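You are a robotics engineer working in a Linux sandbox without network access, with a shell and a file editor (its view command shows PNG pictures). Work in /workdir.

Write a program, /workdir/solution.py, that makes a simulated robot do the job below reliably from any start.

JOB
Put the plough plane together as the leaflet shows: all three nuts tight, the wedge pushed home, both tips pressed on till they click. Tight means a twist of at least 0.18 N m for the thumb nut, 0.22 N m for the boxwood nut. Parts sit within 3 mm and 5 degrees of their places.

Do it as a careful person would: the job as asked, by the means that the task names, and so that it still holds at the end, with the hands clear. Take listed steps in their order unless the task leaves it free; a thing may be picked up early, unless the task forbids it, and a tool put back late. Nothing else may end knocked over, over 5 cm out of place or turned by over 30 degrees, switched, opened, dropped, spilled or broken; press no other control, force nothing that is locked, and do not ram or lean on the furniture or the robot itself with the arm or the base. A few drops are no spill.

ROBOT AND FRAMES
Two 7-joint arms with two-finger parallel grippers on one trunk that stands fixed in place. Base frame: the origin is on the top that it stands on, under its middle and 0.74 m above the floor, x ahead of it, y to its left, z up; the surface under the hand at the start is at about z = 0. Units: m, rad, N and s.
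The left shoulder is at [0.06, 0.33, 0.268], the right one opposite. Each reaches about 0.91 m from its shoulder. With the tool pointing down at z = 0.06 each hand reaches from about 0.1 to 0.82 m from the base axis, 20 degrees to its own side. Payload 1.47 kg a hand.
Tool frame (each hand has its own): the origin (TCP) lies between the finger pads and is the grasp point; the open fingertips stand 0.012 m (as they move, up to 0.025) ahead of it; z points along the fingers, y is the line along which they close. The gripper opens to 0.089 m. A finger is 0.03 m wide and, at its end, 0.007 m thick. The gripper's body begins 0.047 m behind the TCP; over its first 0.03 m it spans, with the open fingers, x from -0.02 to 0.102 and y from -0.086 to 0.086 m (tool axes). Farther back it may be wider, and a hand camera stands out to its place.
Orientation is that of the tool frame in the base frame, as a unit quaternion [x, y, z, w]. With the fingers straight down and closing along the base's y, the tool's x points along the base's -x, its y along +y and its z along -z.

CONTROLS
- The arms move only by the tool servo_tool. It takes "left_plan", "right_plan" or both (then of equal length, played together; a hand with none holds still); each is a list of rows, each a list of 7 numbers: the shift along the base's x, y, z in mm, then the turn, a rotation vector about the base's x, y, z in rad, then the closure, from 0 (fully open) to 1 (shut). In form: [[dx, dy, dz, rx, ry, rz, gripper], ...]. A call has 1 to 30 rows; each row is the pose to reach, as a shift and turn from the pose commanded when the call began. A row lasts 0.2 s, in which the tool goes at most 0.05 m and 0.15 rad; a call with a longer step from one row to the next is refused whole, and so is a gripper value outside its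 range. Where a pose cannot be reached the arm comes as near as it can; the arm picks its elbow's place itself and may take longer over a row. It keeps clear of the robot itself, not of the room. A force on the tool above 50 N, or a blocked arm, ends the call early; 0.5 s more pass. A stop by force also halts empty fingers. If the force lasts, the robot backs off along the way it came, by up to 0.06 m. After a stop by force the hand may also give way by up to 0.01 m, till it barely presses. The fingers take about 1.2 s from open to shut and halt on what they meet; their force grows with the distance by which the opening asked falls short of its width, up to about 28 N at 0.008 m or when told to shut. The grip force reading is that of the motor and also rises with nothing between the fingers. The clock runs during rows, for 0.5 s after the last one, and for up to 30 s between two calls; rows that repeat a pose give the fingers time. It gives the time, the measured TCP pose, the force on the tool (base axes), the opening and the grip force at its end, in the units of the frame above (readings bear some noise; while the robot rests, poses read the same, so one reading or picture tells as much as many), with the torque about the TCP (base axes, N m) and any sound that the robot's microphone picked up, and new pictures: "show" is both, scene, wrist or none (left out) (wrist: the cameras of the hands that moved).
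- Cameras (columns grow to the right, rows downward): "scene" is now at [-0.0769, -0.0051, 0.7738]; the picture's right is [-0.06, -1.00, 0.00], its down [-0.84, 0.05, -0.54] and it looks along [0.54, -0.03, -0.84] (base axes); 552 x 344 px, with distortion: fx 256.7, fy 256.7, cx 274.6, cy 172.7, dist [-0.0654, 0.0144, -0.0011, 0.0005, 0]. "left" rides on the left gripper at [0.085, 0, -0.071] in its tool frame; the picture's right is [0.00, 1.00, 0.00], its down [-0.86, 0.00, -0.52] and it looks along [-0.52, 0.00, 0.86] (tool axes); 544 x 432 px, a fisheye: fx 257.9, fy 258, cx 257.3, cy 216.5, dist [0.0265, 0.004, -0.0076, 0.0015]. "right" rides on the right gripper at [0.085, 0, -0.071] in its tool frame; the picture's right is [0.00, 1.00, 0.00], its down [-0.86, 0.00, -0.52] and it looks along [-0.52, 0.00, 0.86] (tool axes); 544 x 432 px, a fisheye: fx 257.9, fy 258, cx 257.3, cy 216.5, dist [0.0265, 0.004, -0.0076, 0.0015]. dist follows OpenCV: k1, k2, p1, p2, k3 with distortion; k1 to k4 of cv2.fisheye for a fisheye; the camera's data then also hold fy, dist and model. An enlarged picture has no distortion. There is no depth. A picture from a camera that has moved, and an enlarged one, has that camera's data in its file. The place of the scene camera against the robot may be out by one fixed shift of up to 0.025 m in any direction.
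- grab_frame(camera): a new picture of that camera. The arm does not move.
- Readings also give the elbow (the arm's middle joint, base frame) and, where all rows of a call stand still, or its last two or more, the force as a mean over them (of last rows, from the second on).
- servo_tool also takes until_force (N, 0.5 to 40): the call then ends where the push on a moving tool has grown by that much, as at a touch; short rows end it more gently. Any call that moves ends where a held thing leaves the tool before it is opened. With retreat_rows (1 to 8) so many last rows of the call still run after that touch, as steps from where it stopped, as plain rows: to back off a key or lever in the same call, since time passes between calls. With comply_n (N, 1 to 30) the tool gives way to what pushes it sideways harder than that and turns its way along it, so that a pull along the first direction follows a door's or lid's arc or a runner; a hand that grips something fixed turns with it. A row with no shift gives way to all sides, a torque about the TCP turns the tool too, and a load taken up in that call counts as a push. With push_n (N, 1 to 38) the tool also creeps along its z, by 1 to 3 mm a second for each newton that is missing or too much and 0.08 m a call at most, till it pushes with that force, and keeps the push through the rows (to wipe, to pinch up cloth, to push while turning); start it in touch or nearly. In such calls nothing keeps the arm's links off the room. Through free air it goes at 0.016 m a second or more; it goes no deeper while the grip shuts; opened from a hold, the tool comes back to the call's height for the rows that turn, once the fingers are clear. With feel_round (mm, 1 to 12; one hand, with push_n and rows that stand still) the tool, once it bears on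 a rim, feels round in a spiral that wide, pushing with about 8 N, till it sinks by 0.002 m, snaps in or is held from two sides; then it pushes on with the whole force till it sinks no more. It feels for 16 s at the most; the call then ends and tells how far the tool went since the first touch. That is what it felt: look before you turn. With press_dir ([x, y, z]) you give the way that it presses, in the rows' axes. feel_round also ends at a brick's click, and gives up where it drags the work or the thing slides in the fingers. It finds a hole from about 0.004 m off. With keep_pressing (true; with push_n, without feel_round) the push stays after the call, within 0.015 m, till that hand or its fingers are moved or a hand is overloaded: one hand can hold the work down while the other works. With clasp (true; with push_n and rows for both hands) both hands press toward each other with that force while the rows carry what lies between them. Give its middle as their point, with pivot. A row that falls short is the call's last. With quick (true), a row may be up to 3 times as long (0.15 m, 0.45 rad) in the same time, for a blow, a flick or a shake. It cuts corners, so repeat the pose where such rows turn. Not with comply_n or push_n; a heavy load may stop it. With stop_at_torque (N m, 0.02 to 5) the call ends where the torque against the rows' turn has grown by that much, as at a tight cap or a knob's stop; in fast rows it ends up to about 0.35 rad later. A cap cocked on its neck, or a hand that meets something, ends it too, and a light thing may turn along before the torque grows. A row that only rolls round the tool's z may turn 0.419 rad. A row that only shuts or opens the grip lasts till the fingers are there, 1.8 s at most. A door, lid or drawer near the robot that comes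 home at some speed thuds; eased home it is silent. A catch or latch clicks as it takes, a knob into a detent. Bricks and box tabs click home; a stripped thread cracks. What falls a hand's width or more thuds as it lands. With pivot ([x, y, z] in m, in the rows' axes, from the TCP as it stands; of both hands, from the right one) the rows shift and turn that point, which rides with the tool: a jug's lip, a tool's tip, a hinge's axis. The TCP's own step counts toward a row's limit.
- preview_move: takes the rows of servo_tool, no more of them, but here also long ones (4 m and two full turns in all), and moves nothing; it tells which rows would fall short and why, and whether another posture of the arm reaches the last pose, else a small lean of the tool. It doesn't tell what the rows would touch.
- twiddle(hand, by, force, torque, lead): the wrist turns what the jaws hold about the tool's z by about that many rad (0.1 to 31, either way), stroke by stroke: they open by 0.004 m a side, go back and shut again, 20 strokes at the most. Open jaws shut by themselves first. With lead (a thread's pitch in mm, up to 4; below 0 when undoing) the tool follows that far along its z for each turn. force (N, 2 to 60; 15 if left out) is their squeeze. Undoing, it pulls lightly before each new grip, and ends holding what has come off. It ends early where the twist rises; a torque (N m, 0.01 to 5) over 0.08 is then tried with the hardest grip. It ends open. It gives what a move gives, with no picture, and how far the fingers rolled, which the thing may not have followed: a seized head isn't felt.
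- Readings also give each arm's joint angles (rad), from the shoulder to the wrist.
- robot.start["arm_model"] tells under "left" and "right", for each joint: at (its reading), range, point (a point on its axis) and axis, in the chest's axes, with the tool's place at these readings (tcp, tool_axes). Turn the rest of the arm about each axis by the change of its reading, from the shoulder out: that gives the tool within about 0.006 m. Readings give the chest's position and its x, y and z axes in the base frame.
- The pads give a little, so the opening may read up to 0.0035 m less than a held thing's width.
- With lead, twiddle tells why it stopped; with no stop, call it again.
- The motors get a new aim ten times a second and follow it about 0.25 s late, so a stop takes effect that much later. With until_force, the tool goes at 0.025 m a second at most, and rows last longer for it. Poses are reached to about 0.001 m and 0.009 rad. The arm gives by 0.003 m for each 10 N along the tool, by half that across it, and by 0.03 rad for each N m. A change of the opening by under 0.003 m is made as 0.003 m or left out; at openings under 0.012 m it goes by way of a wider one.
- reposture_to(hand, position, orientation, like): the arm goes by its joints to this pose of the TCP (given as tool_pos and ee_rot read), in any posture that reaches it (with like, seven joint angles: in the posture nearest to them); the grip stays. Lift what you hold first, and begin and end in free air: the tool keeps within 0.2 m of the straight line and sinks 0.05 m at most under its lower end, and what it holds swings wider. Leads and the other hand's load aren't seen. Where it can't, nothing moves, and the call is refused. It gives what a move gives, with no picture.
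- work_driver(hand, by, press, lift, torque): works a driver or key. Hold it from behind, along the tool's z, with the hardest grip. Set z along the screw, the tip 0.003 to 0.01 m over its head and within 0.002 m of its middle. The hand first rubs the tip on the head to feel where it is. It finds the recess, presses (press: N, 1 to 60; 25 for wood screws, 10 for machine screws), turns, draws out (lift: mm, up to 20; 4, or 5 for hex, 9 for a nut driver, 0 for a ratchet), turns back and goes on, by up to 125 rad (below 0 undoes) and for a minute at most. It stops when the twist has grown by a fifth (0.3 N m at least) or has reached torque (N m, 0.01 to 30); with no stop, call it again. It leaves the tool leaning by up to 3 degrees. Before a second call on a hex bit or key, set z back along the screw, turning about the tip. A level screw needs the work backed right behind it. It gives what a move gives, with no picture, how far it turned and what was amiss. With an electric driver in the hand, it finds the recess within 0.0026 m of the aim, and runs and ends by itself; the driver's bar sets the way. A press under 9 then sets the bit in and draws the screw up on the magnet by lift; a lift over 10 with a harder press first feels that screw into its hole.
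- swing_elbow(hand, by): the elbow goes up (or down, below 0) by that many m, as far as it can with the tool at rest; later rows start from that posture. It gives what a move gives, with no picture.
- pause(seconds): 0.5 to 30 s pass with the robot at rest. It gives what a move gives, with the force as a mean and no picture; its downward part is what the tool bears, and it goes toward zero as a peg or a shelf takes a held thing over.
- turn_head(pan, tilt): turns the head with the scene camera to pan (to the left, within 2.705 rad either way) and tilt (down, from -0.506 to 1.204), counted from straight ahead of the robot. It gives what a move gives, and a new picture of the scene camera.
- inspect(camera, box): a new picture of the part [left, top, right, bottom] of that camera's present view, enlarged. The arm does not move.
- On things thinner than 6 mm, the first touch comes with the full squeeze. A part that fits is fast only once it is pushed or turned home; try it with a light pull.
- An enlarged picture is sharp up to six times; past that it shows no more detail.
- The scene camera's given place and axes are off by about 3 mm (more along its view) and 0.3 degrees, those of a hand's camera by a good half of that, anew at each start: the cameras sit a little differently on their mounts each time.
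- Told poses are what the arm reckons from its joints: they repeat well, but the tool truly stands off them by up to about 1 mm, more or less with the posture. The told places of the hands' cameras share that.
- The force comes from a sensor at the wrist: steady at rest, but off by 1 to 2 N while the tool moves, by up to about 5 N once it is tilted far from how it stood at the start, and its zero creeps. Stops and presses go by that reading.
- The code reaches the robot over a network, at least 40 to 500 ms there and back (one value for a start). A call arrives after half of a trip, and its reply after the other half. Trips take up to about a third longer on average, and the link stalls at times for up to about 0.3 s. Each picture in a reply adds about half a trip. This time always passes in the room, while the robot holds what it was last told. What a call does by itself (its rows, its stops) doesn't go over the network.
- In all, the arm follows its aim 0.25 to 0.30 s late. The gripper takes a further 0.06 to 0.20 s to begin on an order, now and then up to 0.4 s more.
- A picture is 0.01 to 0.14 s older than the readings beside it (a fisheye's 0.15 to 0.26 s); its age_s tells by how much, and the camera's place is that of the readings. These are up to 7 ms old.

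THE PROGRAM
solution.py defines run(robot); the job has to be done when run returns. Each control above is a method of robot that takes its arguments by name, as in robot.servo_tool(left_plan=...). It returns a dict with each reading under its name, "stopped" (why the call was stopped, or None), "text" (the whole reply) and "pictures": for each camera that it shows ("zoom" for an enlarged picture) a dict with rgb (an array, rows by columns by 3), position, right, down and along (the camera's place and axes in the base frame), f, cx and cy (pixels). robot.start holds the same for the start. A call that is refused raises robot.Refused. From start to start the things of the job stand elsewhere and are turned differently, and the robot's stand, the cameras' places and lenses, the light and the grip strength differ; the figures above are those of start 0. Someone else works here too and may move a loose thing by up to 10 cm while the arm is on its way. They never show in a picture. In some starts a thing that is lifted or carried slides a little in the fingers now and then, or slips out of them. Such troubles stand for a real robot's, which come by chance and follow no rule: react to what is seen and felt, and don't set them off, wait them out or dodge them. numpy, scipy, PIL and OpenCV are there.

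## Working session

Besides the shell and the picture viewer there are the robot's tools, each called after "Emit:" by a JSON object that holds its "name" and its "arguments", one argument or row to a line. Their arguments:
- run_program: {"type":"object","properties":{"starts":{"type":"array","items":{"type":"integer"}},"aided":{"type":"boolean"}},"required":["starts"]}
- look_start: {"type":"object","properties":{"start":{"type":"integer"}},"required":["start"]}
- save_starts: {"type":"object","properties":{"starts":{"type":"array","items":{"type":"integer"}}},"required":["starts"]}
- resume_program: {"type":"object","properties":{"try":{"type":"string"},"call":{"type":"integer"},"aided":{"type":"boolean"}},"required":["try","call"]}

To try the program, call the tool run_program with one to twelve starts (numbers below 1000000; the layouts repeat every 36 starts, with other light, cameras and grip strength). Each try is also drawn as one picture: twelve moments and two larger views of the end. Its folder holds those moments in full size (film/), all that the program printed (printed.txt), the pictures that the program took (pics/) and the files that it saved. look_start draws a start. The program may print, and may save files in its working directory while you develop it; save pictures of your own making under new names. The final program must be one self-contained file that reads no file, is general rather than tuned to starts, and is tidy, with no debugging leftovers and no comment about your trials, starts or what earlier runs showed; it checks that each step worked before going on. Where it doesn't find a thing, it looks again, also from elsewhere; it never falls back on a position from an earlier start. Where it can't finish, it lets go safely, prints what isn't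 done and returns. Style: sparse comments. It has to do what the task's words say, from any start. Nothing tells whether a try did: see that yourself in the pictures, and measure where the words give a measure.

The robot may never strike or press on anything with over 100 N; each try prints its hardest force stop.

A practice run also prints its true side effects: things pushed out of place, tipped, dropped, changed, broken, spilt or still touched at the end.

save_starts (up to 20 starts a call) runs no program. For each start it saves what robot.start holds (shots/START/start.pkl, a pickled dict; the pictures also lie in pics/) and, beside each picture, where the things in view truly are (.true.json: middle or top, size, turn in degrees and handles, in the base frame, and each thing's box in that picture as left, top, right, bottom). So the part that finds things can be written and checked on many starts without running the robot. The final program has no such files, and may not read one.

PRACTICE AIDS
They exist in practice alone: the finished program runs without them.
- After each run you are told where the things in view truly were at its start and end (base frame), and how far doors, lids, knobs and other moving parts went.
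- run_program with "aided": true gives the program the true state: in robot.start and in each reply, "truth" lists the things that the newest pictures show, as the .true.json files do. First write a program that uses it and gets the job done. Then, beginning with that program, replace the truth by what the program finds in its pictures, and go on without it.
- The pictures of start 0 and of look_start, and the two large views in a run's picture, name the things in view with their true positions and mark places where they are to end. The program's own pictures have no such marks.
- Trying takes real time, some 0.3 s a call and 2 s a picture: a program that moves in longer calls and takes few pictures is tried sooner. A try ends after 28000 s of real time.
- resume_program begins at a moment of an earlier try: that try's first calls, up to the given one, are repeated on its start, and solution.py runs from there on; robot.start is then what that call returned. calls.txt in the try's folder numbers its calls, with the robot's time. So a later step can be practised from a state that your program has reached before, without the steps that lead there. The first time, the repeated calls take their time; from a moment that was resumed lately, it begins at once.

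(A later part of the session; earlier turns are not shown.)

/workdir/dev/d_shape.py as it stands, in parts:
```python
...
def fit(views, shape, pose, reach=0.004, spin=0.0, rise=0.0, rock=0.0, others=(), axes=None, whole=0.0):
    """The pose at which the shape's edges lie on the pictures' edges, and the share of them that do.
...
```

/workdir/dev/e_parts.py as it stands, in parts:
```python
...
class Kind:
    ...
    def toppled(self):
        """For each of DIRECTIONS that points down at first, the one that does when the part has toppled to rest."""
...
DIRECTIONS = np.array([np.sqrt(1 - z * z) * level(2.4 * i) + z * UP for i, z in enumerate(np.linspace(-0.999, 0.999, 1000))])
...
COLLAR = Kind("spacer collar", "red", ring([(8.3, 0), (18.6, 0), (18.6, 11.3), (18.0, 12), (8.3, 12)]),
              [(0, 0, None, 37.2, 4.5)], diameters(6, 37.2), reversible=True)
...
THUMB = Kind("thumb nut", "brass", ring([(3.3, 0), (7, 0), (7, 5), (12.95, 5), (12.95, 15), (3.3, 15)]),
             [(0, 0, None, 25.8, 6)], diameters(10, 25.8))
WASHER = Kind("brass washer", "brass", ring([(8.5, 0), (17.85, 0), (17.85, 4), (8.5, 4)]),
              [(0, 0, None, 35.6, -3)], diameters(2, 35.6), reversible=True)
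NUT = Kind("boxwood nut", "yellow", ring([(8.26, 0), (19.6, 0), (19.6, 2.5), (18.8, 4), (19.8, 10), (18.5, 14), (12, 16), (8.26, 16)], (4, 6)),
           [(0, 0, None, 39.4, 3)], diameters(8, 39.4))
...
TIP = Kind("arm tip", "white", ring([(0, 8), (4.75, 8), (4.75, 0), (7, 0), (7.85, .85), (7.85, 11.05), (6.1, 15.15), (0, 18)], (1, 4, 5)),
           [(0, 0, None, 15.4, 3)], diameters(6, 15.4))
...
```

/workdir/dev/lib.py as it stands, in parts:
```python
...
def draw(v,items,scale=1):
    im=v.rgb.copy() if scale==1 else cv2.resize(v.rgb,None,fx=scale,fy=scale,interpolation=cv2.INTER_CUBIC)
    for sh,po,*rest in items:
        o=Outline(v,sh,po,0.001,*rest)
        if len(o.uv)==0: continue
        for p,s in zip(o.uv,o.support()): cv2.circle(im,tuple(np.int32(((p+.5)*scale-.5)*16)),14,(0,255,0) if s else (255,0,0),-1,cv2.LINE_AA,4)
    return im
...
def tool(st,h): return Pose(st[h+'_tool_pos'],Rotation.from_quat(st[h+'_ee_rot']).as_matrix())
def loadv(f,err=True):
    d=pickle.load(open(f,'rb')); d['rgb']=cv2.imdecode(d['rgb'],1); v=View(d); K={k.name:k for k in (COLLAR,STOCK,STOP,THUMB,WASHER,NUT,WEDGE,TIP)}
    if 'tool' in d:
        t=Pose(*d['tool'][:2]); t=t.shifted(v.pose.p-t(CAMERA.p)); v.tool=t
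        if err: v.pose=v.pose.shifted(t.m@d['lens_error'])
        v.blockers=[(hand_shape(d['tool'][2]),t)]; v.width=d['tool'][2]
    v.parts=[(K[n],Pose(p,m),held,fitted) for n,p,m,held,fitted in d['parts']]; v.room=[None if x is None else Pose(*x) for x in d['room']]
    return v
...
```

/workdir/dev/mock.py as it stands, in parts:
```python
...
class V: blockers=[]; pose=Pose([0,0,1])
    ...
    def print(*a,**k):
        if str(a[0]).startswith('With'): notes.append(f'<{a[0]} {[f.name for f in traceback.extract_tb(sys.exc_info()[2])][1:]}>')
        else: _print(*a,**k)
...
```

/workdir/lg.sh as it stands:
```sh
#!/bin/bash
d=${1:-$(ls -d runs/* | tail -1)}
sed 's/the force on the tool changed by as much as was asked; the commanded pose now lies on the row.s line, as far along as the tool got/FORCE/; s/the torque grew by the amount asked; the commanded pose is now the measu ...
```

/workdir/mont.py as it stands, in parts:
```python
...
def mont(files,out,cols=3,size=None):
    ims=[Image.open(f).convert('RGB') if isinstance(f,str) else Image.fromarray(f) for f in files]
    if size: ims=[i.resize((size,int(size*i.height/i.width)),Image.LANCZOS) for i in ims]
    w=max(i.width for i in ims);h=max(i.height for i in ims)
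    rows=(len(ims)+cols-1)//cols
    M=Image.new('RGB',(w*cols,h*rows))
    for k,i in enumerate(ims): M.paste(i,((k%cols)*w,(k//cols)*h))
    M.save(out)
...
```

```bash
cd /workdir && cat lg2.sh; for s in 147 155 158 162 166; do echo "######## $s"; grep -n -B7 -A3 "FAILED" runs/040_start$s/log.txt | cut -c1-210; done
```

```text
#!/bin/bash
# compact log: lg2.sh run [from-call] [lines]
./lg.sh $1 | awk -v n=${2:-0} '/^  #/{c=substr($1,2)+0} c>=n' | sed 's/ r[0-9]* servo//; s/ T\[[^]]*\]//; s/stopped in row \([0-9]*\) ([a-z]* hand)/st\1/; s/until_force/uf/; s/ g[0-9.]*//; s/^  #/#/; s/  */ /g' | cut -c1-${C:-170} | head -${3:-40}
######## 147
107-== pick thumb nut [ 0.27 -0.21 -0.00] [(np.float64(0.19), 'left', (0, 0)), (np.float64(0.23), 'left', (0, 0))]
108-  #76 t192.8 r389 servo left_plan=22 p[0.2707,-0.2065,0.0763] F[-0.3,0.0,0.3] T[0.02,-0.05,0.0] w0.0129 g0.0
109-  #77 t194.2 r393 servo left_plan=1 p[0.2711,-0.2063,0.0765] F[-0.1,-0.1,0.5] T[0.02,-0.02,0.0] w0.0339 g0.1
110-look thumb nut [ 1.08  4.34 -0.00] -0.0 0.62 tilt 0.0 
111-  #79 t197.6 r398 servo left_plan=6 until_force=6 p[0.2716,-0.2031,0.0303] F[-0.2,-0.1,0.3] T[0.02,-0.03,0.0] w0.0339 g0.1
112-  #80 t199.0 r400 servo left_plan=1 p[0.2717,-0.2031,0.0305] F[-0.1,-0.1,0.5] T[0.03,-0.03,0.0] w0.026 g20.0
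113-  #81 t202.0 r405 servo left_plan=23 p[0.3306,-0.1461,0.122] F[-0.6,-0.2,0.8] T[0.04,-0.09,-0.02] w0.0 g13.4 stopped in row 10 (left hand): the held thing left the tool; the commanded pose is now the measur
114:FAILED the part slipped out of the fingers ['start_nut:1965', 'bring:1836', 'go:1439', 'travel:1037', 'follow:852', 'servo:839', 'check_hold:844']
115-  #82 t203.9 r407 servo left_plan=1 p[0.3306,-0.146,0.1222] F[0.0,-0.1,0.3] T[0.02,0.0,-0.01] w0.0339 g0.1
116-  #83 t205.4 r409 servo left_plan=2 p[0.331,-0.1459,0.2008] F[-0.2,0.0,0.4] T[0.02,-0.03,0.0] w0.0339 g0.1
117-noticed brass washer [253.32  32.33  17.00] 0.00; brass washer [198.49  32.39  17.00] 0.00; wedge [797.39  45.78  -0.00] 0.87; arm tip [ 396.75 -216.44   -0.00] 0.87; boxwood nut [243.53 221.26   0.00] 0.80
######## 155
251-  #189 t496.3 r1136 servo left_plan=8 until_force=10 p[0.4411,-0.0365,0.1288] F[-0.4,0.1,-0.1] T[0.0,-0.02,-0.01] w0.0393 g27.7 stopped in row 4 (left hand): the force on the tool changed by as much as was 
252-touch at [ 0.00  0.00 18.62]
253-  #190 t501.4 r1149 servo left_plan=21 stop_at_torque=0.15000000000000002 p[0.4393,-0.034,0.1272] F[-0.1,0.0,-0.3] T[-0.01,-0.02,-0.02] w0.0393 g12.4
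254-  #191 t505.8 r1166 servo left_plan=18 stop_at_torque=0.15000000000000002 p[0.4417,-0.0347,0.1263] F[-0.5,-0.5,-0.4] T[-0.01,-0.01,-0.01] w0.0393 g12.1
255-  #192 t507.5 r1170 servo left_plan=4 p[0.4416,-0.0347,0.1318] F[0.0,0.1,-0.3] T[-0.02,-0.01,-0.01] w0.0393 g11.9
256-pull -0.1
257-  #193 t508.8 r1172 servo left_plan=1 p[0.4416,-0.0347,0.1317] F[0.0,-0.1,-0.3] T[0.01,-0.01,-0.01] w0.0393 g26.7
258:FAILED the boxwood nut has not taken the thread ['start_nut:1984']
259-  #194 t510.2 r1174 servo left_plan=2 p[0.4416,-0.0353,0.1492] F[0.0,0.1,-0.3] T[-0.02,-0.02,-0.01] w0.0393 g27.2
260-  #195 t516.0 r1183 servo left_plan=22 p[0.4408,-0.0357,0.1865] F[0.3,0.0,-0.1] T[-0.01,0.04,-0.01] w0.0393 g26.7
261-  #196 t520.9 r1191 servo left_plan=20 p[0.441,-0.0362,0.1638] F[0.0,0.0,-0.3] T[-0.01,-0.02,-0.02] w0.0393 g27.4
262-held [ 0.94 -0.59 -0.09] -0.0 0.3 free [0.75 0.15 0.73] [2.05 1.67 0.00] 0.34
263:FAILED the boxwood nut has shifted in the fingers ['start_nut:1965', 'bring:1847', 'measure_hold:1828']
264-  #198 t526.8 r1205 servo left_plan=13 p[0.4695,0.0532,0.0519] F[0.0,0.1,-0.1] T[-0.02,-0.02,-0.01] w0.0393 g26.6
265-  #199 t529.3 r1209 servo left_plan=7 until_force=4 p[0.4697,0.0527,0.0285] F[0.0,0.1,-0.1] T[-0.03,-0.01,-0.02] w0.0393 g27.1 stopped in row 7 (left hand): the force on the tool changed by as much as was a
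266-  #200 t530.9 r1212 servo left_plan=1 p[0.4698,0.0527,0.0287] F[-0.1,0.1,0.0] T[-0.03,-0.02,-0.01] w0.0473 g0.1
--
315-  #240 t653.1 r1514 servo right_plan=16 p[0.8555,-0.1668,0.0722] F[-0.1,0.8,0.4] T[-0.12,-0.01,-0.07] w0.0888 g0.1
316-  #241 t654.8 r1515 servo right_plan=1 p[0.856,-0.1668,0.0719] F[-0.1,0.6,0.1] T[-0.08,-0.02,-0.04] w0.0403 g0.0
317-look wedge [ 0.67 -0.99 -0.00] -0.47 0.74 tilt 0.0 
318-  #243 t658.4 r1523 servo right_plan=6 until_force=6 p[0.8701,-0.1591,0.03] F[-0.1,0.8,0.5] T[-0.13,0.0,-0.06] w0.0403 g0.0
319-  #244 t660.1 r1525 servo right_plan=1 p[0.8702,-0.1591,0.0308] F[0.1,1.1,1.9] T[-0.1,-0.02,-0.05] w0.0164 g27.6
320-  #245 t661.6 r1527 servo right_plan=1 p[0.8698,-0.1594,0.0298] F[-0.1,0.8,0.3] T[-0.11,-0.01,-0.06] w0.0399 g0.0
321-  #246 t663.1 r1529 servo right_plan=2 p[0.8569,-0.1676,0.0727] F[-0.2,0.8,0.4] T[-0.1,-0.02,-0.06] w0.0399 g0.1
322:FAILED the wedge was not caught by the fingers ['pick:1785', 'take:1622', 'lose:1549']
323-  #247 t665.9 r1533 servo right_plan=7 p[0.7252,-0.1567,0.1998] F[0.3,0.7,0.1] T[-0.07,0.04,-0.04] w0.0399 g0.1
324-noticed arm tip [384.71  61.00   0.00] 0.71; arm tip [199.59 129.55  -0.00] 0.66; wedge [ 874.34 -157.35   -0.00] 0.85; missing []
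325-== pick wedge [ 0.87 -0.16 -0.00] []
######## 158
282-== pick wedge [ 0.46 -0.15 -0.00] []
283-  #213 t583.1 r1485 servo left_plan=13 p[0.4576,-0.1474,0.0706] F[-0.2,-0.8,0.4] T[0.11,-0.04,0.01] w0.0455 g0.1
284-  #214 t584.8 r1487 servo left_plan=1 p[0.4581,-0.1471,0.0713] F[-0.2,-0.9,0.4] T[0.13,-0.04,0.0] w0.0237 g0.0
285-look wedge [-0.65 -1.17  0.00] 0.14 0.91 tilt 0.0 
286-  #216 t588.2 r1493 servo left_plan=6 until_force=6 p[0.4568,-0.1483,0.0264] F[-0.4,-0.5,0.0] T[0.07,-0.07,0.0] w0.0237 g0.0
287-  #217 t589.7 r1495 servo left_plan=1 p[0.4568,-0.1481,0.0261] F[-0.4,-0.3,0.1] T[0.06,-0.07,0.0] w0.0178 g27.8
288-  #218 t599.2 r1517 servo left_plan=8 p[0.3149,-0.1752,0.0894] F[-0.7,-1.2,0.0] T[0.15,-0.09,0.0] w0.0 g22.1 stopped in row 6 (left hand): the held thing left the tool; the commanded pose is now the measure
289:FAILED the part slipped out of the fingers ['pick:1786', 'shelve:1756', 'put_down:1657', 'go:1439', 'travel:1037', 'follow:852', 'servo:839', 'check_hold:844']
290-  #219 t600.8 r1520 servo left_plan=1 p[0.3146,-0.1748,0.0893] F[-0.1,-0.6,0.0] T[0.08,-0.02,0.01] w0.0241 g0.1
291-  #220 t603.2 r1524 servo left_plan=5 p[0.3155,-0.1754,0.2003] F[-0.2,-0.9,-0.1] T[0.13,-0.03,0.01] w0.0241 g0.1
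292-noticed arm tip [ 478.78 -210.70   -0.00] 0.84; arm tip [ 623.93 -189.87   -0.00] 0.79; wedge [ 400.30 -156.77   -0.00] 0.89; missing []
######## 162
253-== pick boxwood nut [0.30 0.13 0.00] [(np.float64(0.0), 'left', (0, 0)), (np.float64(0.0), 'left', (0, 0))]
254-  #191 t437.3 r1079 servo left_plan=24 p[0.2965,0.1276,0.0715] F[0.3,-0.4,-0.6] T[0.05,0.05,0.0] w0.0455 g0.0
255-look boxwood nut [4.32 8.16 0.00] 0.0 0.65 tilt 0.0 
256-  #193 t440.2 r1084 servo left_plan=6 until_force=6 p[0.3016,0.1341,0.0261] F[0.4,-0.5,0.0] T[0.08,0.07,-0.01] w0.0455 g0.0
257-  #194 t441.8 r1085 servo left_plan=1 p[0.3015,0.134,0.0265] F[0.5,-0.2,-0.7] T[0.02,0.08,-0.01] w0.0 g22.6
258-  #195 t443.4 r1087 servo left_plan=1 p[0.3015,0.134,0.0265] F[0.3,-0.2,-0.6] T[0.03,0.07,-0.01] w0.0473 g0.0
259-  #196 t444.4 r1088 servo left_plan=2 p[0.3013,0.1347,0.0715] F[0.8,0.3,-0.3] T[-0.04,0.12,-0.02] w0.0473 g0.0
260:FAILED the boxwood nut was not caught by the fingers ['pick:1781', 'take:1622', 'lose:1549']
261-  #197 t447.1 r1091 servo left_plan=8 p[0.3011,0.1342,0.1995] F[0.7,0.0,-0.5] T[0.0,0.1,0.0] w0.0473 g0.1
262-noticed wedge [773.27 -59.95  -0.00] 0.89; arm tip [382.66  22.05  -0.00] 0.80; arm tip [606.17  18.80  -0.00] 0.73; boxwood nut [304.79 222.71   0.00] 0.78; missing []
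263-== pick boxwood nut [0.30 0.22 0.00] [(np.float64(0.0), 'left', (0, 0)), (np.float64(0.0), 'left', (0, 0))]
######## 166
115-== pick thumb nut [ 0.34  0.16 -0.00] [(np.float64(0.16), 'left', (0, 0)), (np.float64(0.17), 'left', (0, 0))]
116-  #89 t192.8 r426 servo left_plan=11 p[0.3356,0.161,0.075] F[0.3,-0.2,-0.4] T[0.03,0.05,0.01] w0.0128 g0.1
117-  #90 t194.2 r430 servo left_plan=1 p[0.336,0.1607,0.0757] F[0.2,0.2,-0.3] T[-0.02,0.03,0.02] w0.034 g0.0
118-look thumb nut [ 0.55 -1.95 -0.00] 0.0 0.63 tilt 0.0 
119-  #92 t197.1 r435 servo left_plan=6 until_force=6 p[0.3369,0.1592,0.0302] F[0.2,0.1,0.1] T[0.0,0.03,0.02] w0.034 g0.1
120-  #93 t198.4 r437 servo left_plan=1 p[0.3369,0.1592,0.0301] F[0.1,0.1,-0.3] T[0.01,0.03,0.03] w0.0256 g19.9
121-  #94 t201.7 r444 servo left_plan=23 p[0.4198,0.0616,0.118] F[0.3,-0.1,-0.4] T[0.02,0.06,0.01] w0.0 g16.5 stopped in row 13 (left hand): the held thing left the tool; the commanded pose is now the measured 
122:FAILED the part slipped out of the fingers ['start_nut:1965', 'bring:1836', 'go:1439', 'travel:1037', 'follow:852', 'servo:839', 'check_hold:844']
123-  #95 t203.2 r446 servo left_plan=1 p[0.4202,0.0617,0.1179] F[-0.1,0.0,-0.2] T[0.0,0.0,0.01] w0.034 g0.0
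124-  #96 t206.9 r451 servo left_plan=9 p[0.4195,0.0613,0.2] F[0.3,-0.3,-0.1] T[0.04,0.05,0.02] w0.034 g0.2
125-noticed brass washer [304.58  36.40  17.00] 0.00; brass washer [249.34  36.60  17.00] 0.00; wedge [605.56 114.37  -0.00] 0.89; arm tip [  78.68 -125.90   -0.00] 0.87; boxwood nut [ 216.76 -154.01   -0.00] 0
--
135-   lie False 180.0 0.26 0.0
136-   lie False 180.0 0.26 0.0
137-   lie False 180.0 0.27 0.0
138-look thumb nut [ 0.19 -0.03 -0.00] 0.0 0.62 tilt 0.0 
139-  #103 t216.4 r472 servo left_plan=6 until_force=6 p[0.4055,0.0846,0.0306] F[0.0,-0.3,0.2] T[0.04,0.0,0.02] w0.034 g0.0
140-  #104 t217.7 r474 servo left_plan=1 p[0.4053,0.0846,0.0306] F[0.1,0.2,0.2] T[-0.01,0.03,0.02] w0.026 g20.2
141-  #105 t219.8 r478 servo left_plan=23 p[0.42,0.0661,0.0999] F[0.2,0.1,-0.5] T[0.0,0.04,0.01] w0.0 g16.4 stopped in row 6 (left hand): the held thing left the tool; the commanded pose is now the measured one
142:FAILED the part slipped out of the fingers ['start_nut:1965', 'bring:1836', 'go:1439', 'travel:1037', 'follow:852', 'servo:839', 'check_hold:844']
143-  #106 t221.2 r479 servo left_plan=1 p[0.4203,0.0659,0.1002] F[0.1,0.2,-0.3] T[-0.03,0.02,0.02] w0.034 g0.2
144-  #107 t223.2 r481 servo left_plan=5 p[0.4197,0.0656,0.2005] F[0.2,-0.3,0.0] T[0.04,0.04,0.02] w0.034 g0.1
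145-noticed brass washer [304.58  36.40  17.00] 0.00; brass washer [249.34  36.60  17.00] 0.00; wedge [605.56 114.37  -0.00] 0.89; arm tip [  78.68 -125.90   -0.00] 0.87; boxwood nut [ 216.76 -154.01   -0.00] 0
```

View /workdir/runs/040_start166/film.png

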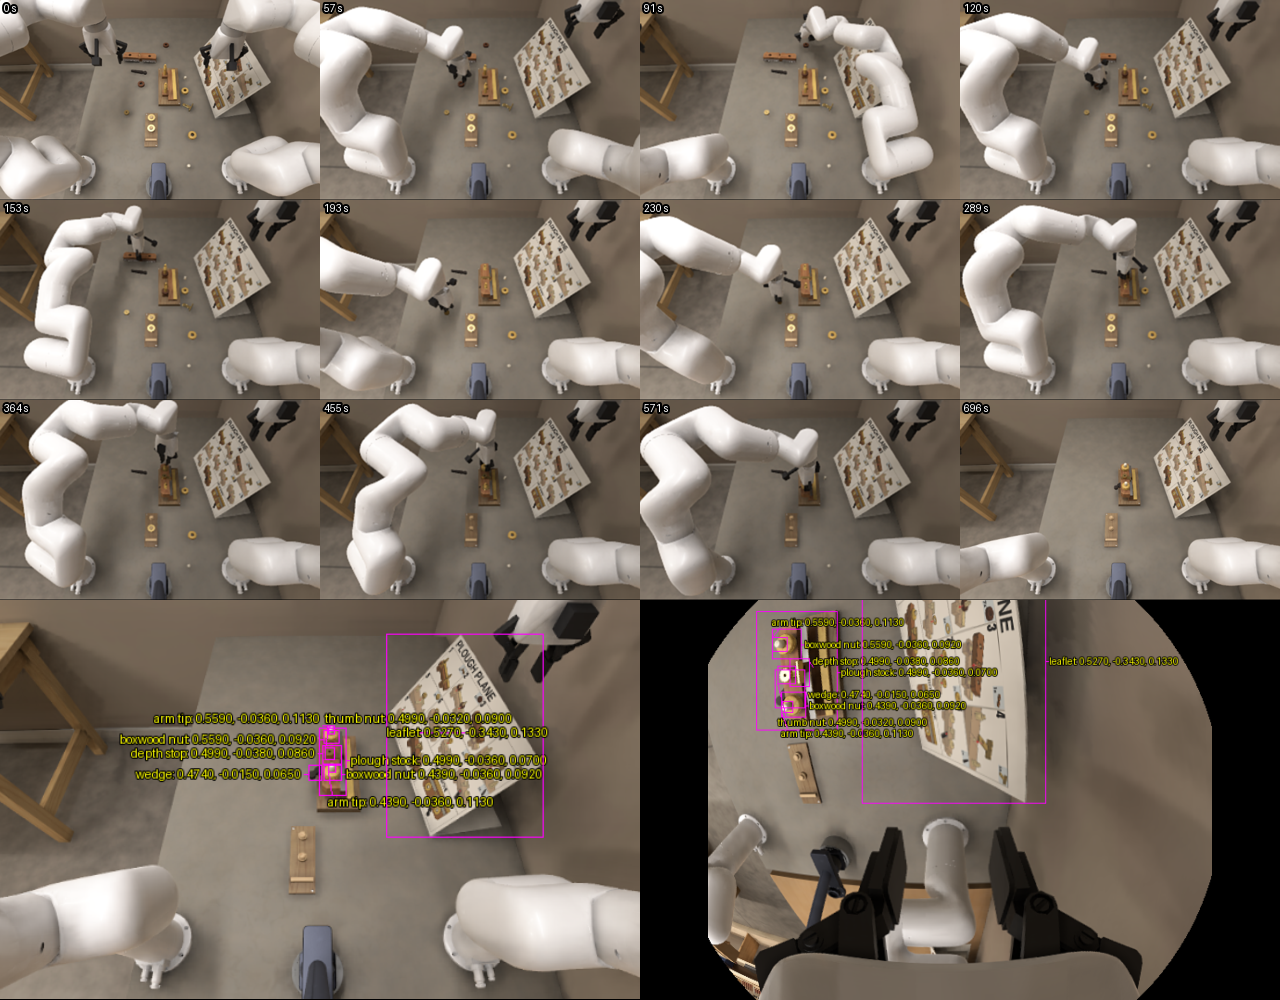

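```bash
cd /workdir && grep -v "^  #\|lie " runs/040_start147/log.txt | sed -n '/FAILED/,/checkpoint 5/p' | cut -c1-170 | sed 's/noticed .*thumb/noticed thumb/'; echo; C=150 ./lg2.sh runs/040_start155 178 22; cat > /tmp/t16.py <<'EOF'
import sys; sys.argv=['x']
exec(open('/tmp/lie.py').read().split("ALL=")[0])
IM=[]
for f in sorted(glob.glob('runs/040_start155/v1[5-9]*.pkl')+glob.glob('runs/040_start155/v20*.pkl')):
    v=loadv(f); held=[p for k,p,h,fi in v.parts if h and k is NUT]
    if held:
        po,s=fit([v],NUT.shape,held[0],.004,rise=.002); print(f,s); IM+=[v.rgb,draw(v,[(NUT.shape,po)])]
mont(IM,'/tmp/m.jpg',4,400)
EOF
python3 /tmp/t16.py
```

```text
FAILED the part slipped out of the fingers ['start_nut:1965', 'bring:1836', 'go:1439', 'travel:1037', 'follow:852', 'servo:839', 'check_hold:844']
noticed brass washer [253.32  32.33  17.00] 0.00; brass washer [198.49  32.39  17.00] 0.00; wedge [797.39  45.78  -0.00] 0.87; arm tip [ 396.75 -216.44   -0.00] 0.87; box
noticed brass washer [253.32  32.33  17.00] 0.00; brass washer [198.49  32.39  17.00] 0.00; wedge [797.39  45.78  -0.00] 0.87; arm tip [ 396.75 -216.44   -0.00] 0.87; box
== pick thumb nut [ 0.31 -0.16  0.00] []
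look thumb nut [0.91 7.03 0.00] -4.66 0.62 tilt 40.63 
noticed brass washer [253.32  32.33  17.00] 0.00; brass washer [198.49  32.39  17.00] 0.00; wedge [797.39  45.78  -0.00] 0.87; arm tip [ 396.75 -216.44   -0.00] 0.87; box
noticed brass washer [253.32  32.33  17.00] 0.00; brass washer [198.49  32.39  17.00] 0.00; wedge [797.39  45.78  -0.00] 0.87; arm tip [ 396.75 -216.44   -0.00] 0.87; box
== pick thumb nut [ 0.18 -0.16  0.00] []
look thumb nut [0.07 6.32 0.00] 0.35 0.7 tilt 41.71 
noticed brass washer [253.32  32.33  17.00] 0.00; brass washer [198.49  32.39  17.00] 0.00; wedge [797.39  45.78  -0.00] 0.87; arm tip [ 396.75 -216.44   -0.00] 0.87; box
noticed brass washer [253.32  32.33  17.00] 0.00; brass washer [198.49  32.39  17.00] 0.00; wedge [797.39  45.78  -0.00] 0.87; arm tip [ 396.75 -216.44   -0.00] 0.87; box
== pick thumb nut [ 0.18 -0.16  0.00] []
look thumb nut [0.36 6.29 0.00] -1.48 0.64 tilt 42.04 
noticed brass washer [253.32  32.33  17.00] 0.00; brass washer [198.49  32.39  17.00] 0.00; wedge [797.39  45.78  -0.00] 0.87; arm tip [ 396.75 -216.44   -0.00] 0.87; box
noticed brass washer [253.32  32.33  17.00] 0.00; brass washer [198.49  32.39  17.00] 0.00; wedge [797.39  45.78  -0.00] 0.87; arm tip [ 396.75 -216.44   -0.00] 0.87; box
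== pick thumb nut [ 0.18 -0.16  0.00] []
look thumb nut [-0.05  6.26  0.00] 0.83 0.74 tilt 40.92 
noticed brass washer [253.32  32.33  17.00] 0.00; brass washer [198.49  32.39  17.00] 0.00; wedge [797.39  45.78  -0.00] 0.87; arm tip [ 396.75 -216.44   -0.00] 0.87; box
== pick thumb nut [ 0.18 -0.15 -0.00] [(np.float64(0.32), 'left', (0, 0)), (np.float64(0.33), 'left', (0, 0))]
look thumb nut [ 0.60 -0.11 -0.00] 0.0 0.62 tilt 0.0 
held [ 0.32 -0.18  0.63] -0.0 0.57 free [ 0.15 -0.10  0.11] [-0.41  0.17 -0.00] 0.55
target [-0.65 -1.07 -0.00] 0.19 0.61
  z-free [ 0.17 -0.16 -0.35] 0.58
  stud [ 0.39 -0.14  0.00] 0.69
touch at [0.00 0.00 7.35]
pull -3.3
target [ 0.75 -0.40 -0.00] -0.14 0.65
  z-free [-0.54 -0.39 -0.81] 0.66
  stud [0.00 0.00 0.00] 0.0
gap thumb nut [-0.19  0.06  0.57] 0.66  
checkpoint 5 after call 224

#178 t473.8 left=5 p[0.3241,-0.1503,0.0711] F[-0.1,0.2,0.1] w0.046
look boxwood nut [ 2.83 -0.29 0.00] 0.0 0.59 tilt 0.0 
#180 t477.3 left=6 uf=6 p[0.3278,-0.1501,0.0272] F[0.0,0.1,0.0] w0.046
#181 t479.2 left=1 p[0.3279,-0.1504,0.0276] F[-0.2,0.0,0.0] w0.0397
#182 t485.2 left=23 p[0.4352,-0.0404,0.1798] F[-0.2,0.1,-0.4] w0.0397
#183 t486.5 left=2 p[0.4399,-0.035,0.1646] F[0.1,0.0,-0.2] w0.0397
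held [1.33 0.08 0.70] -0.0 0.61 free [ 0.20 -0.03 0.15] [-0.17 0.44 0.00] 0.6
target [-0.04 0.52 0.00] -0.0 0.76
 z-free [-0.35 1.26 2.24] 0.77
#185 t489.5 left=3 p[0.4402,-0.0361,0.1441] F[0.0,0.0,-0.2] w0.0397
#186 t491.4 left=5 uf=5 p[0.4408,-0.0361,0.1322] F[0.1,0.1,-0.2] w0.0397
feel 0 in by 7.0
#187 t492.9 left=9 uf=5 p[0.4407,-0.036,0.1298] F[-0.2,0.2,-0.1] w0.0393 st4: FORCE
#188 t494.6 left=8 uf=7 p[0.441,-0.0362,0.1296] F[-0.2,0.0,-0.1] w0.0393 st3: FORCE
#189 t496.3 left=8 uf=10 p[0.4411,-0.0365,0.1288] F[-0.4,0.1,-0.1] w0.0393 st4: FORCE
touch at [ 0.00 0.00 18.62]
#190 t501.4 left=21 stop_at_torque=0.15000000000000002 p[0.4393,-0.034,0.1272] F[-0.1,0.0,-0.3] w0.0393
#191 t505.8 left=18 stop_at_torque=0.15000000000000002 p[0.4417,-0.0347,0.1263] F[-0.5,-0.5,-0.4] w0.0393
#192 t507.5 left=4 p[0.4416,-0.0347,0.1318] F[0.0,0.1,-0.3] w0.0393
pull -0.1
#193 t508.8 left=1 p[0.4416,-0.0347,0.1317] F[0.0,-0.1,-0.3] w0.0393
FAILED the boxwood nut has not taken the thread ['start_nut:1984']
runs/040_start155/v184.pkl 0.6112266112266113
runs/040_start155/v197.pkl 0.3023255813953488
runs/040_start155/v207.pkl 0.631578947368421
```

View /tmp/m.jpg

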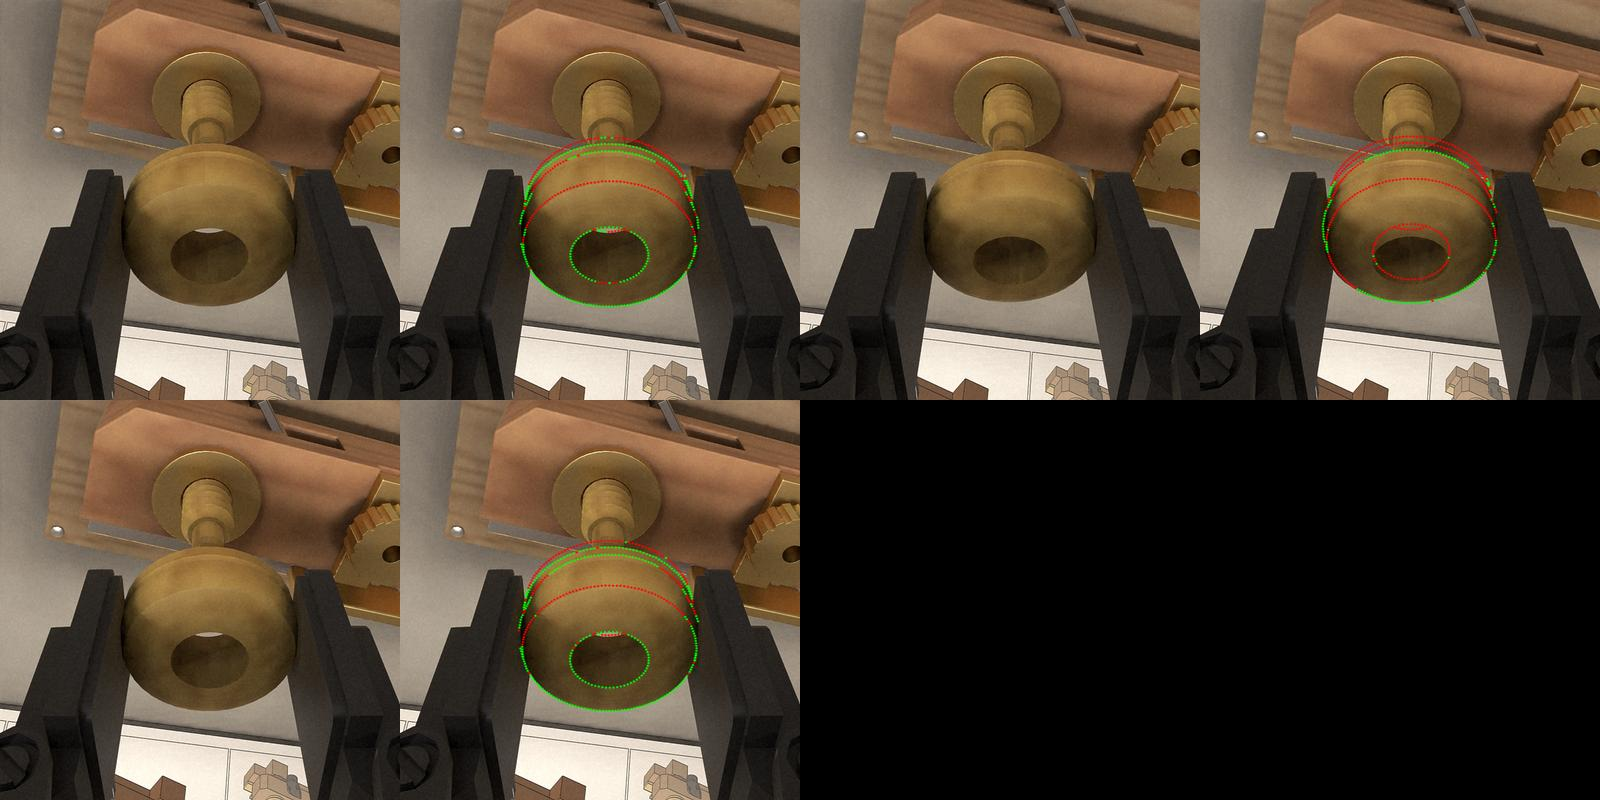

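```bash
cd /workdir && C=150 ./lg2.sh runs/040_start147 83 75 | grep -v " lie " | sed 's/noticed .*thumb/noticed thumb/'
```

```text
#83 t205.4 left=2 p[0.331,-0.1459,0.2008] F[-0.2,0.0,0.4] w0.0339
noticed brass washer [253.32 32.33 17.00] 0.00; brass washer [198.49 32.39 17.00] 0.00; wedge [797.39 45.78 -0.00] 0.87; arm tip [ 396.75 -216.44 -0.0
#88 t215.2 left=18 p[0.3323,0.5157,0.4375] F[-0.2,-0.2,0.4] w0.0339
noticed brass washer [253.32 32.33 17.00] 0.00; brass washer [198.49 32.39 17.00] 0.00; wedge [797.39 45.78 -0.00] 0.87; arm tip [ 396.75 -216.44 -0.0
== pick thumb nut [ 0.31 -0.16 0.00] []
#97 t228.9 left=21 p[0.313,-0.1664,0.0709] F[-0.1,-0.2,0.3] w0.0339
look thumb nut [0.91 7.03 0.00] -4.66 0.62 tilt 40.63 
#99 t233.8 left=6 uf=6 p[0.3137,-0.1585,0.0263] F[-0.3,-0.1,0.6] w0.0339
#100 t235.4 left=1 p[0.3136,-0.1585,0.0264] F[-0.2,-0.1,0.9] w0.0252
#101 t238.3 left=7 p[0.1806,-0.157,0.0548] F[-0.4,-0.2,0.1] w0.0252
#102 t240.6 left=7 uf=4 p[0.1806,-0.1572,0.0288] F[-0.2,-0.1,0.1] w0.0252
#103 t242.1 left=1 p[0.1805,-0.1572,0.0289] F[-0.2,-0.1,0.5] w0.0512
#104 t243.1 left=1 p[0.1805,-0.1572,0.0289] F[-0.2,0.0,0.5] w0.0512
#105 t244.5 left=2 p[0.1804,-0.1571,0.0741] F[-0.3,-0.2,0.5] w0.0512
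#106 t248.5 left=13 p[0.2305,-0.1556,0.2004] F[-0.1,-0.2,0.1] w0.0512
noticed brass washer [253.32 32.33 17.00] 0.00; brass washer [198.49 32.39 17.00] 0.00; wedge [797.39 45.78 -0.00] 0.87; arm tip [ 396.75 -216.44 -0.0
#111 t259.7 left=19 p[0.3319,0.5161,0.438] F[-0.1,-0.4,0.8] w0.0512
noticed brass washer [253.32 32.33 17.00] 0.00; brass washer [198.49 32.39 17.00] 0.00; wedge [797.39 45.78 -0.00] 0.87; arm tip [ 396.75 -216.44 -0.0
== pick thumb nut [ 0.18 -0.16 0.00] []
#120 t273.0 left=20 p[0.1801,-0.1647,0.0718] F[-0.1,-0.5,0.7] w0.0512
#121 t274.4 left=1 p[0.1804,-0.1647,0.0719] F[-0.1,-0.5,0.7] w0.0333
look thumb nut [0.07 6.32 0.00] 0.35 0.7 tilt 41.71 
#123 t279.2 left=6 uf=6 p[0.181,-0.1586,0.0271] F[-0.2,-0.2,0.5] w0.0333
#124 t280.6 left=1 p[0.1811,-0.1585,0.0274] F[-0.2,-0.3,0.6] w0.0252
#125 t282.0 left=1 p[0.1813,-0.1575,0.0552] F[-0.1,-0.4,0.1] w0.0252
#126 t284.3 left=7 uf=4 p[0.1812,-0.1575,0.0288] F[0.0,-0.4,-0.1] w0.0252
#127 t286.0 left=1 p[0.181,-0.1574,0.029] F[0.0,-0.5,0.3] w0.0512
#128 t287.0 left=1 p[0.181,-0.1574,0.029] F[0.0,-0.5,0.4] w0.0512
#129 t288.3 left=2 p[0.1808,-0.1571,0.0745] F[0.0,-0.3,0.6] w0.0512
#130 t292.2 left=13 p[0.2316,-0.1553,0.1998] F[0.0,-0.2,0.4] w0.0512
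noticed brass washer [253.32 32.33 17.00] 0.00; brass washer [198.49 32.39 17.00] 0.00; wedge [797.39 45.78 -0.00] 0.87; arm tip [ 396.75 -216.44 -0.0
#135 t301.9 left=19 p[0.3321,0.5153,0.4382] F[0.1,-0.4,0.5] w0.0512
noticed brass washer [253.32 32.33 17.00] 0.00; brass washer [198.49 32.39 17.00] 0.00; wedge [797.39 45.78 -0.00] 0.87; arm tip [ 396.75 -216.44 -0.0
== pick thumb nut [ 0.18 -0.16 0.00] []
#144 t316.7 left=24 p[0.1837,-0.1639,0.0721] F[0.1,-0.1,0.6] w0.0512
#145 t318.2 left=1 p[0.1841,-0.1637,0.0722] F[0.1,-0.2,0.6] w0.0333
look thumb nut [0.36 6.29 0.00] -1.48 0.64 tilt 42.04 
#147 t323.0 left=6 uf=6 p[0.1821,-0.158,0.0275] F[-0.1,-0.4,0.6] w0.0333
#148 t324.4 left=1 p[0.1823,-0.1577,0.0276] F[-0.1,-0.3,0.7] w0.026
#149 t325.7 left=1 p[0.1805,-0.1566,0.0547] F[0.0,-0.5,0.0] w0.026
#150 t327.9 left=7 uf=4 p[0.18,-0.1573,0.0296] F[-0.2,-0.7,0.0] w0.026
#151 t329.6 left=1 p[0.1803,-0.1571,0.0297] F[-0.2,-0.6,0.4] w0.0515
```

```bash
cd /workdir && cat /tmp/t1.py | head -30; cat > /tmp/t17.py <<'EOF'
import sys; sys.argv=['x']
exec(open('/tmp/lie.py').read().split("ALL=")[0])
a=np.degrees(np.arccos(-DIRECTIONS[:,2]))
for k in (THUMB,NUT,TIP,COLLAR,WASHER):
    b=np.degrees(np.arccos(np.clip(-k.toppled[:,2],-1,1))); o=np.argsort(a)
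    print(k.name,[(int(x),int(y)) for x,y in zip(a[o][::22],b[o][::22])])
IM=[]
for n in (98,122,146,170,194):
    f=f'runs/040_start147/v{n:03d}.pkl'
    if os.path.exists(f): v=loadv(f); IM.append(v.rgb); print(n,v.tool.m[:,2],v.tool.m[:,1],[p.m[:,2] for k,p,h,fi in v.parts if k is THUMB])
for n in (107,108,109,110):
    v=loadv(f'runs/040_start147/v{n:03d}.pkl'); IM.append(v.rgb)
mont(IM,'/tmp/m.jpg',4,400)
EOF
python3 /tmp/t17.py
```

```text
PIECES=('a_geom','b_arm','d_shape','e_parts','c_rig','f_find','g_plan','h_job')
exec(open('/workdir/dev/lib.py').read())
exec(open('/workdir/dev/truth.py').read())
from tab import things
class R:
    start=start(19)
job=Job(R); from_truth(job.room,things(19)); rig=job.rig
print(job.room.fence.p,job.room.fence.yaw,job.room.leaflet.p)
for part in list({p.kind:p for p in job.room.parts}.values()):
    keep=part.pose
    for fall in part.kind.falls:
        out=[]
        for yaw in (0,1,2.2,4,5.2):
            part.pose=flat([.45,.2,0],yaw)*fall; t=time.time()
            job.room.parts,ps=[part],job.room.parts
            o=pinches(rig,part); job.room.parts=ps
            if not o: out.append('none'); continue
            c,g=o[0]; w=(part.pose*g.tool); r=g.lie*g.tool
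            out.append(f'c{c:.1f} w{g.width/MM:.0f} in{np.degrees(w.tilt):.0f} out{np.degrees(r.tilt):.0f}{"s" if abs(r.m[2,1])>.2 else ""} part{np.degrees(np.arccos(np.clip(g.lie.m[2,2],-1,1))):.0f}->{np.degrees(part.kind.upset(-g.lie.m[2])):.0f} d{g.lie(part.kind.corners)[:,2].min()/MM:.0f}')
        print(part.kind.name,round(np.degrees(np.arccos(fall.m[2,2]))),f'{time.time()-t:.1f}s',' | '.join(out))
    part.pose=keep
thumb nut [(2, 0), (17, 0), (24, 0), (29, 0), (34, 0), (38, 0), (42, 0), (46, 0), (49, 0), (52, 0), (56, 0), (59, 0), (61, 0), (64, 0), (67, 0), (70, 40), (72, 90), (75, 90), (78, 89), (80, 89), (83, 90), (85, 89), (88, 90), (90, 90), (93, 89), (95, 89), (98, 90), (100, 89), (103, 90), (106, 90), (108, 89), (111, 90), (114, 179), (116, 179), (119, 180), (122, 179), (125, 179), (128, 179), (132, 179), (135, 179), (139, 179), (143, 179), (148, 179), (153, 179), (159, 179), (168, 179)]
boxwood nut [(2, 0), (17, 0), (24, 0), (29, 0), (34, 0), (38, 0), (42, 0), (46, 0), (49, 0), (52, 0), (56, 0), (59, 0), (61, 0), (64, 0), (67, 0), (70, 88), (72, 88), (75, 88), (78, 88), (80, 88), (83, 88), (85, 88), (88, 88), (90, 88), (93, 88), (95, 88), (98, 179), (100, 179), (103, 179), (106, 179), (108, 179), (111, 179), (114, 179), (116, 179), (119, 180), (122, 179), (125, 179), (128, 179), (132, 179), (135, 179), (139, 179), (143, 179), (148, 180), (153, 179), (159, 179), (168, 179)]
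arm tip [(2, 0), (17, 0), (24, 0), (29, 0), (34, 0), (38, 0), (42, 90), (46, 90), (49, 90), (52, 89), (56, 90), (59, 90), (61, 90), (64, 89), (67, 89), (70, 90), (72, 89), (75, 89), (78, 90), (80, 89), (83, 89), (85, 90), (88, 90), (90, 89), (93, 90), (95, 89), (98, 89), (100, 90), (103, 89), (106, 90), (108, 113), (111, 112), (114, 113), (116, 113), (119, 113), (122, 112), (125, 113), (128, 113), (132, 112), (135, 113), (139, 154), (143, 154), (148, 154), (153, 154), (159, 154), (168, 154)]
spacer collar [(2, 0), (17, 0), (24, 0), (29, 0), (34, 0), (38, 0), (42, 0), (46, 0), (49, 0), (52, 0), (56, 0), (59, 0), (61, 0), (64, 0), (67, 0), (70, 0), (72, 89), (75, 89), (78, 90), (80, 89), (83, 89), (85, 90), (88, 89), (90, 89), (93, 90), (95, 90), (98, 89), (100, 89), (103, 90), (106, 0), (108, 0), (111, 0), (114, 0), (116, 0), (119, 0), (122, 0), (125, 0), (128, 0), (132, 0), (135, 0), (139, 0), (143, 0), (148, 0), (153, 0), (159, 0), (168, 0)]
brass washer [(2, 0), (17, 0), (24, 0), (29, 0), (34, 0), (38, 0), (42, 0), (46, 0), (49, 0), (52, 0), (56, 0), (59, 0), (61, 0), (64, 0), (67, 0), (70, 0), (72, 0), (75, 0), (78, 0), (80, 0), (83, 0), (85, 90), (88, 89), (90, 90), (93, 90), (95, 90), (98, 0), (100, 0), (103, 0), (106, 0), (108, 0), (111, 0), (114, 0), (116, 0), (119, 0), (122, 0), (125, 0), (128, 0), (132, 0), (135, 0), (139, 0), (143, 0), (148, 0), (153, 0), (159, 0), (168, 0)]
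98 [ 0.  0. -1.] [-0.97  0.26 -0.  ] [array([-0.17, -0.63,  0.76])]
122 [ 0.  0. -1.] [-0.99 -0.15 -0.  ] [array([ 0.1 , -0.66,  0.75])]
146 [-0.06 -0.   -1.  ] [-1.   -0.05  0.06] [array([ 0.08, -0.66,  0.74])]
170 [-0.07 -0.   -1.  ] [-1.    0.    0.07] [array([ 0.04, -0.65,  0.76])]
```

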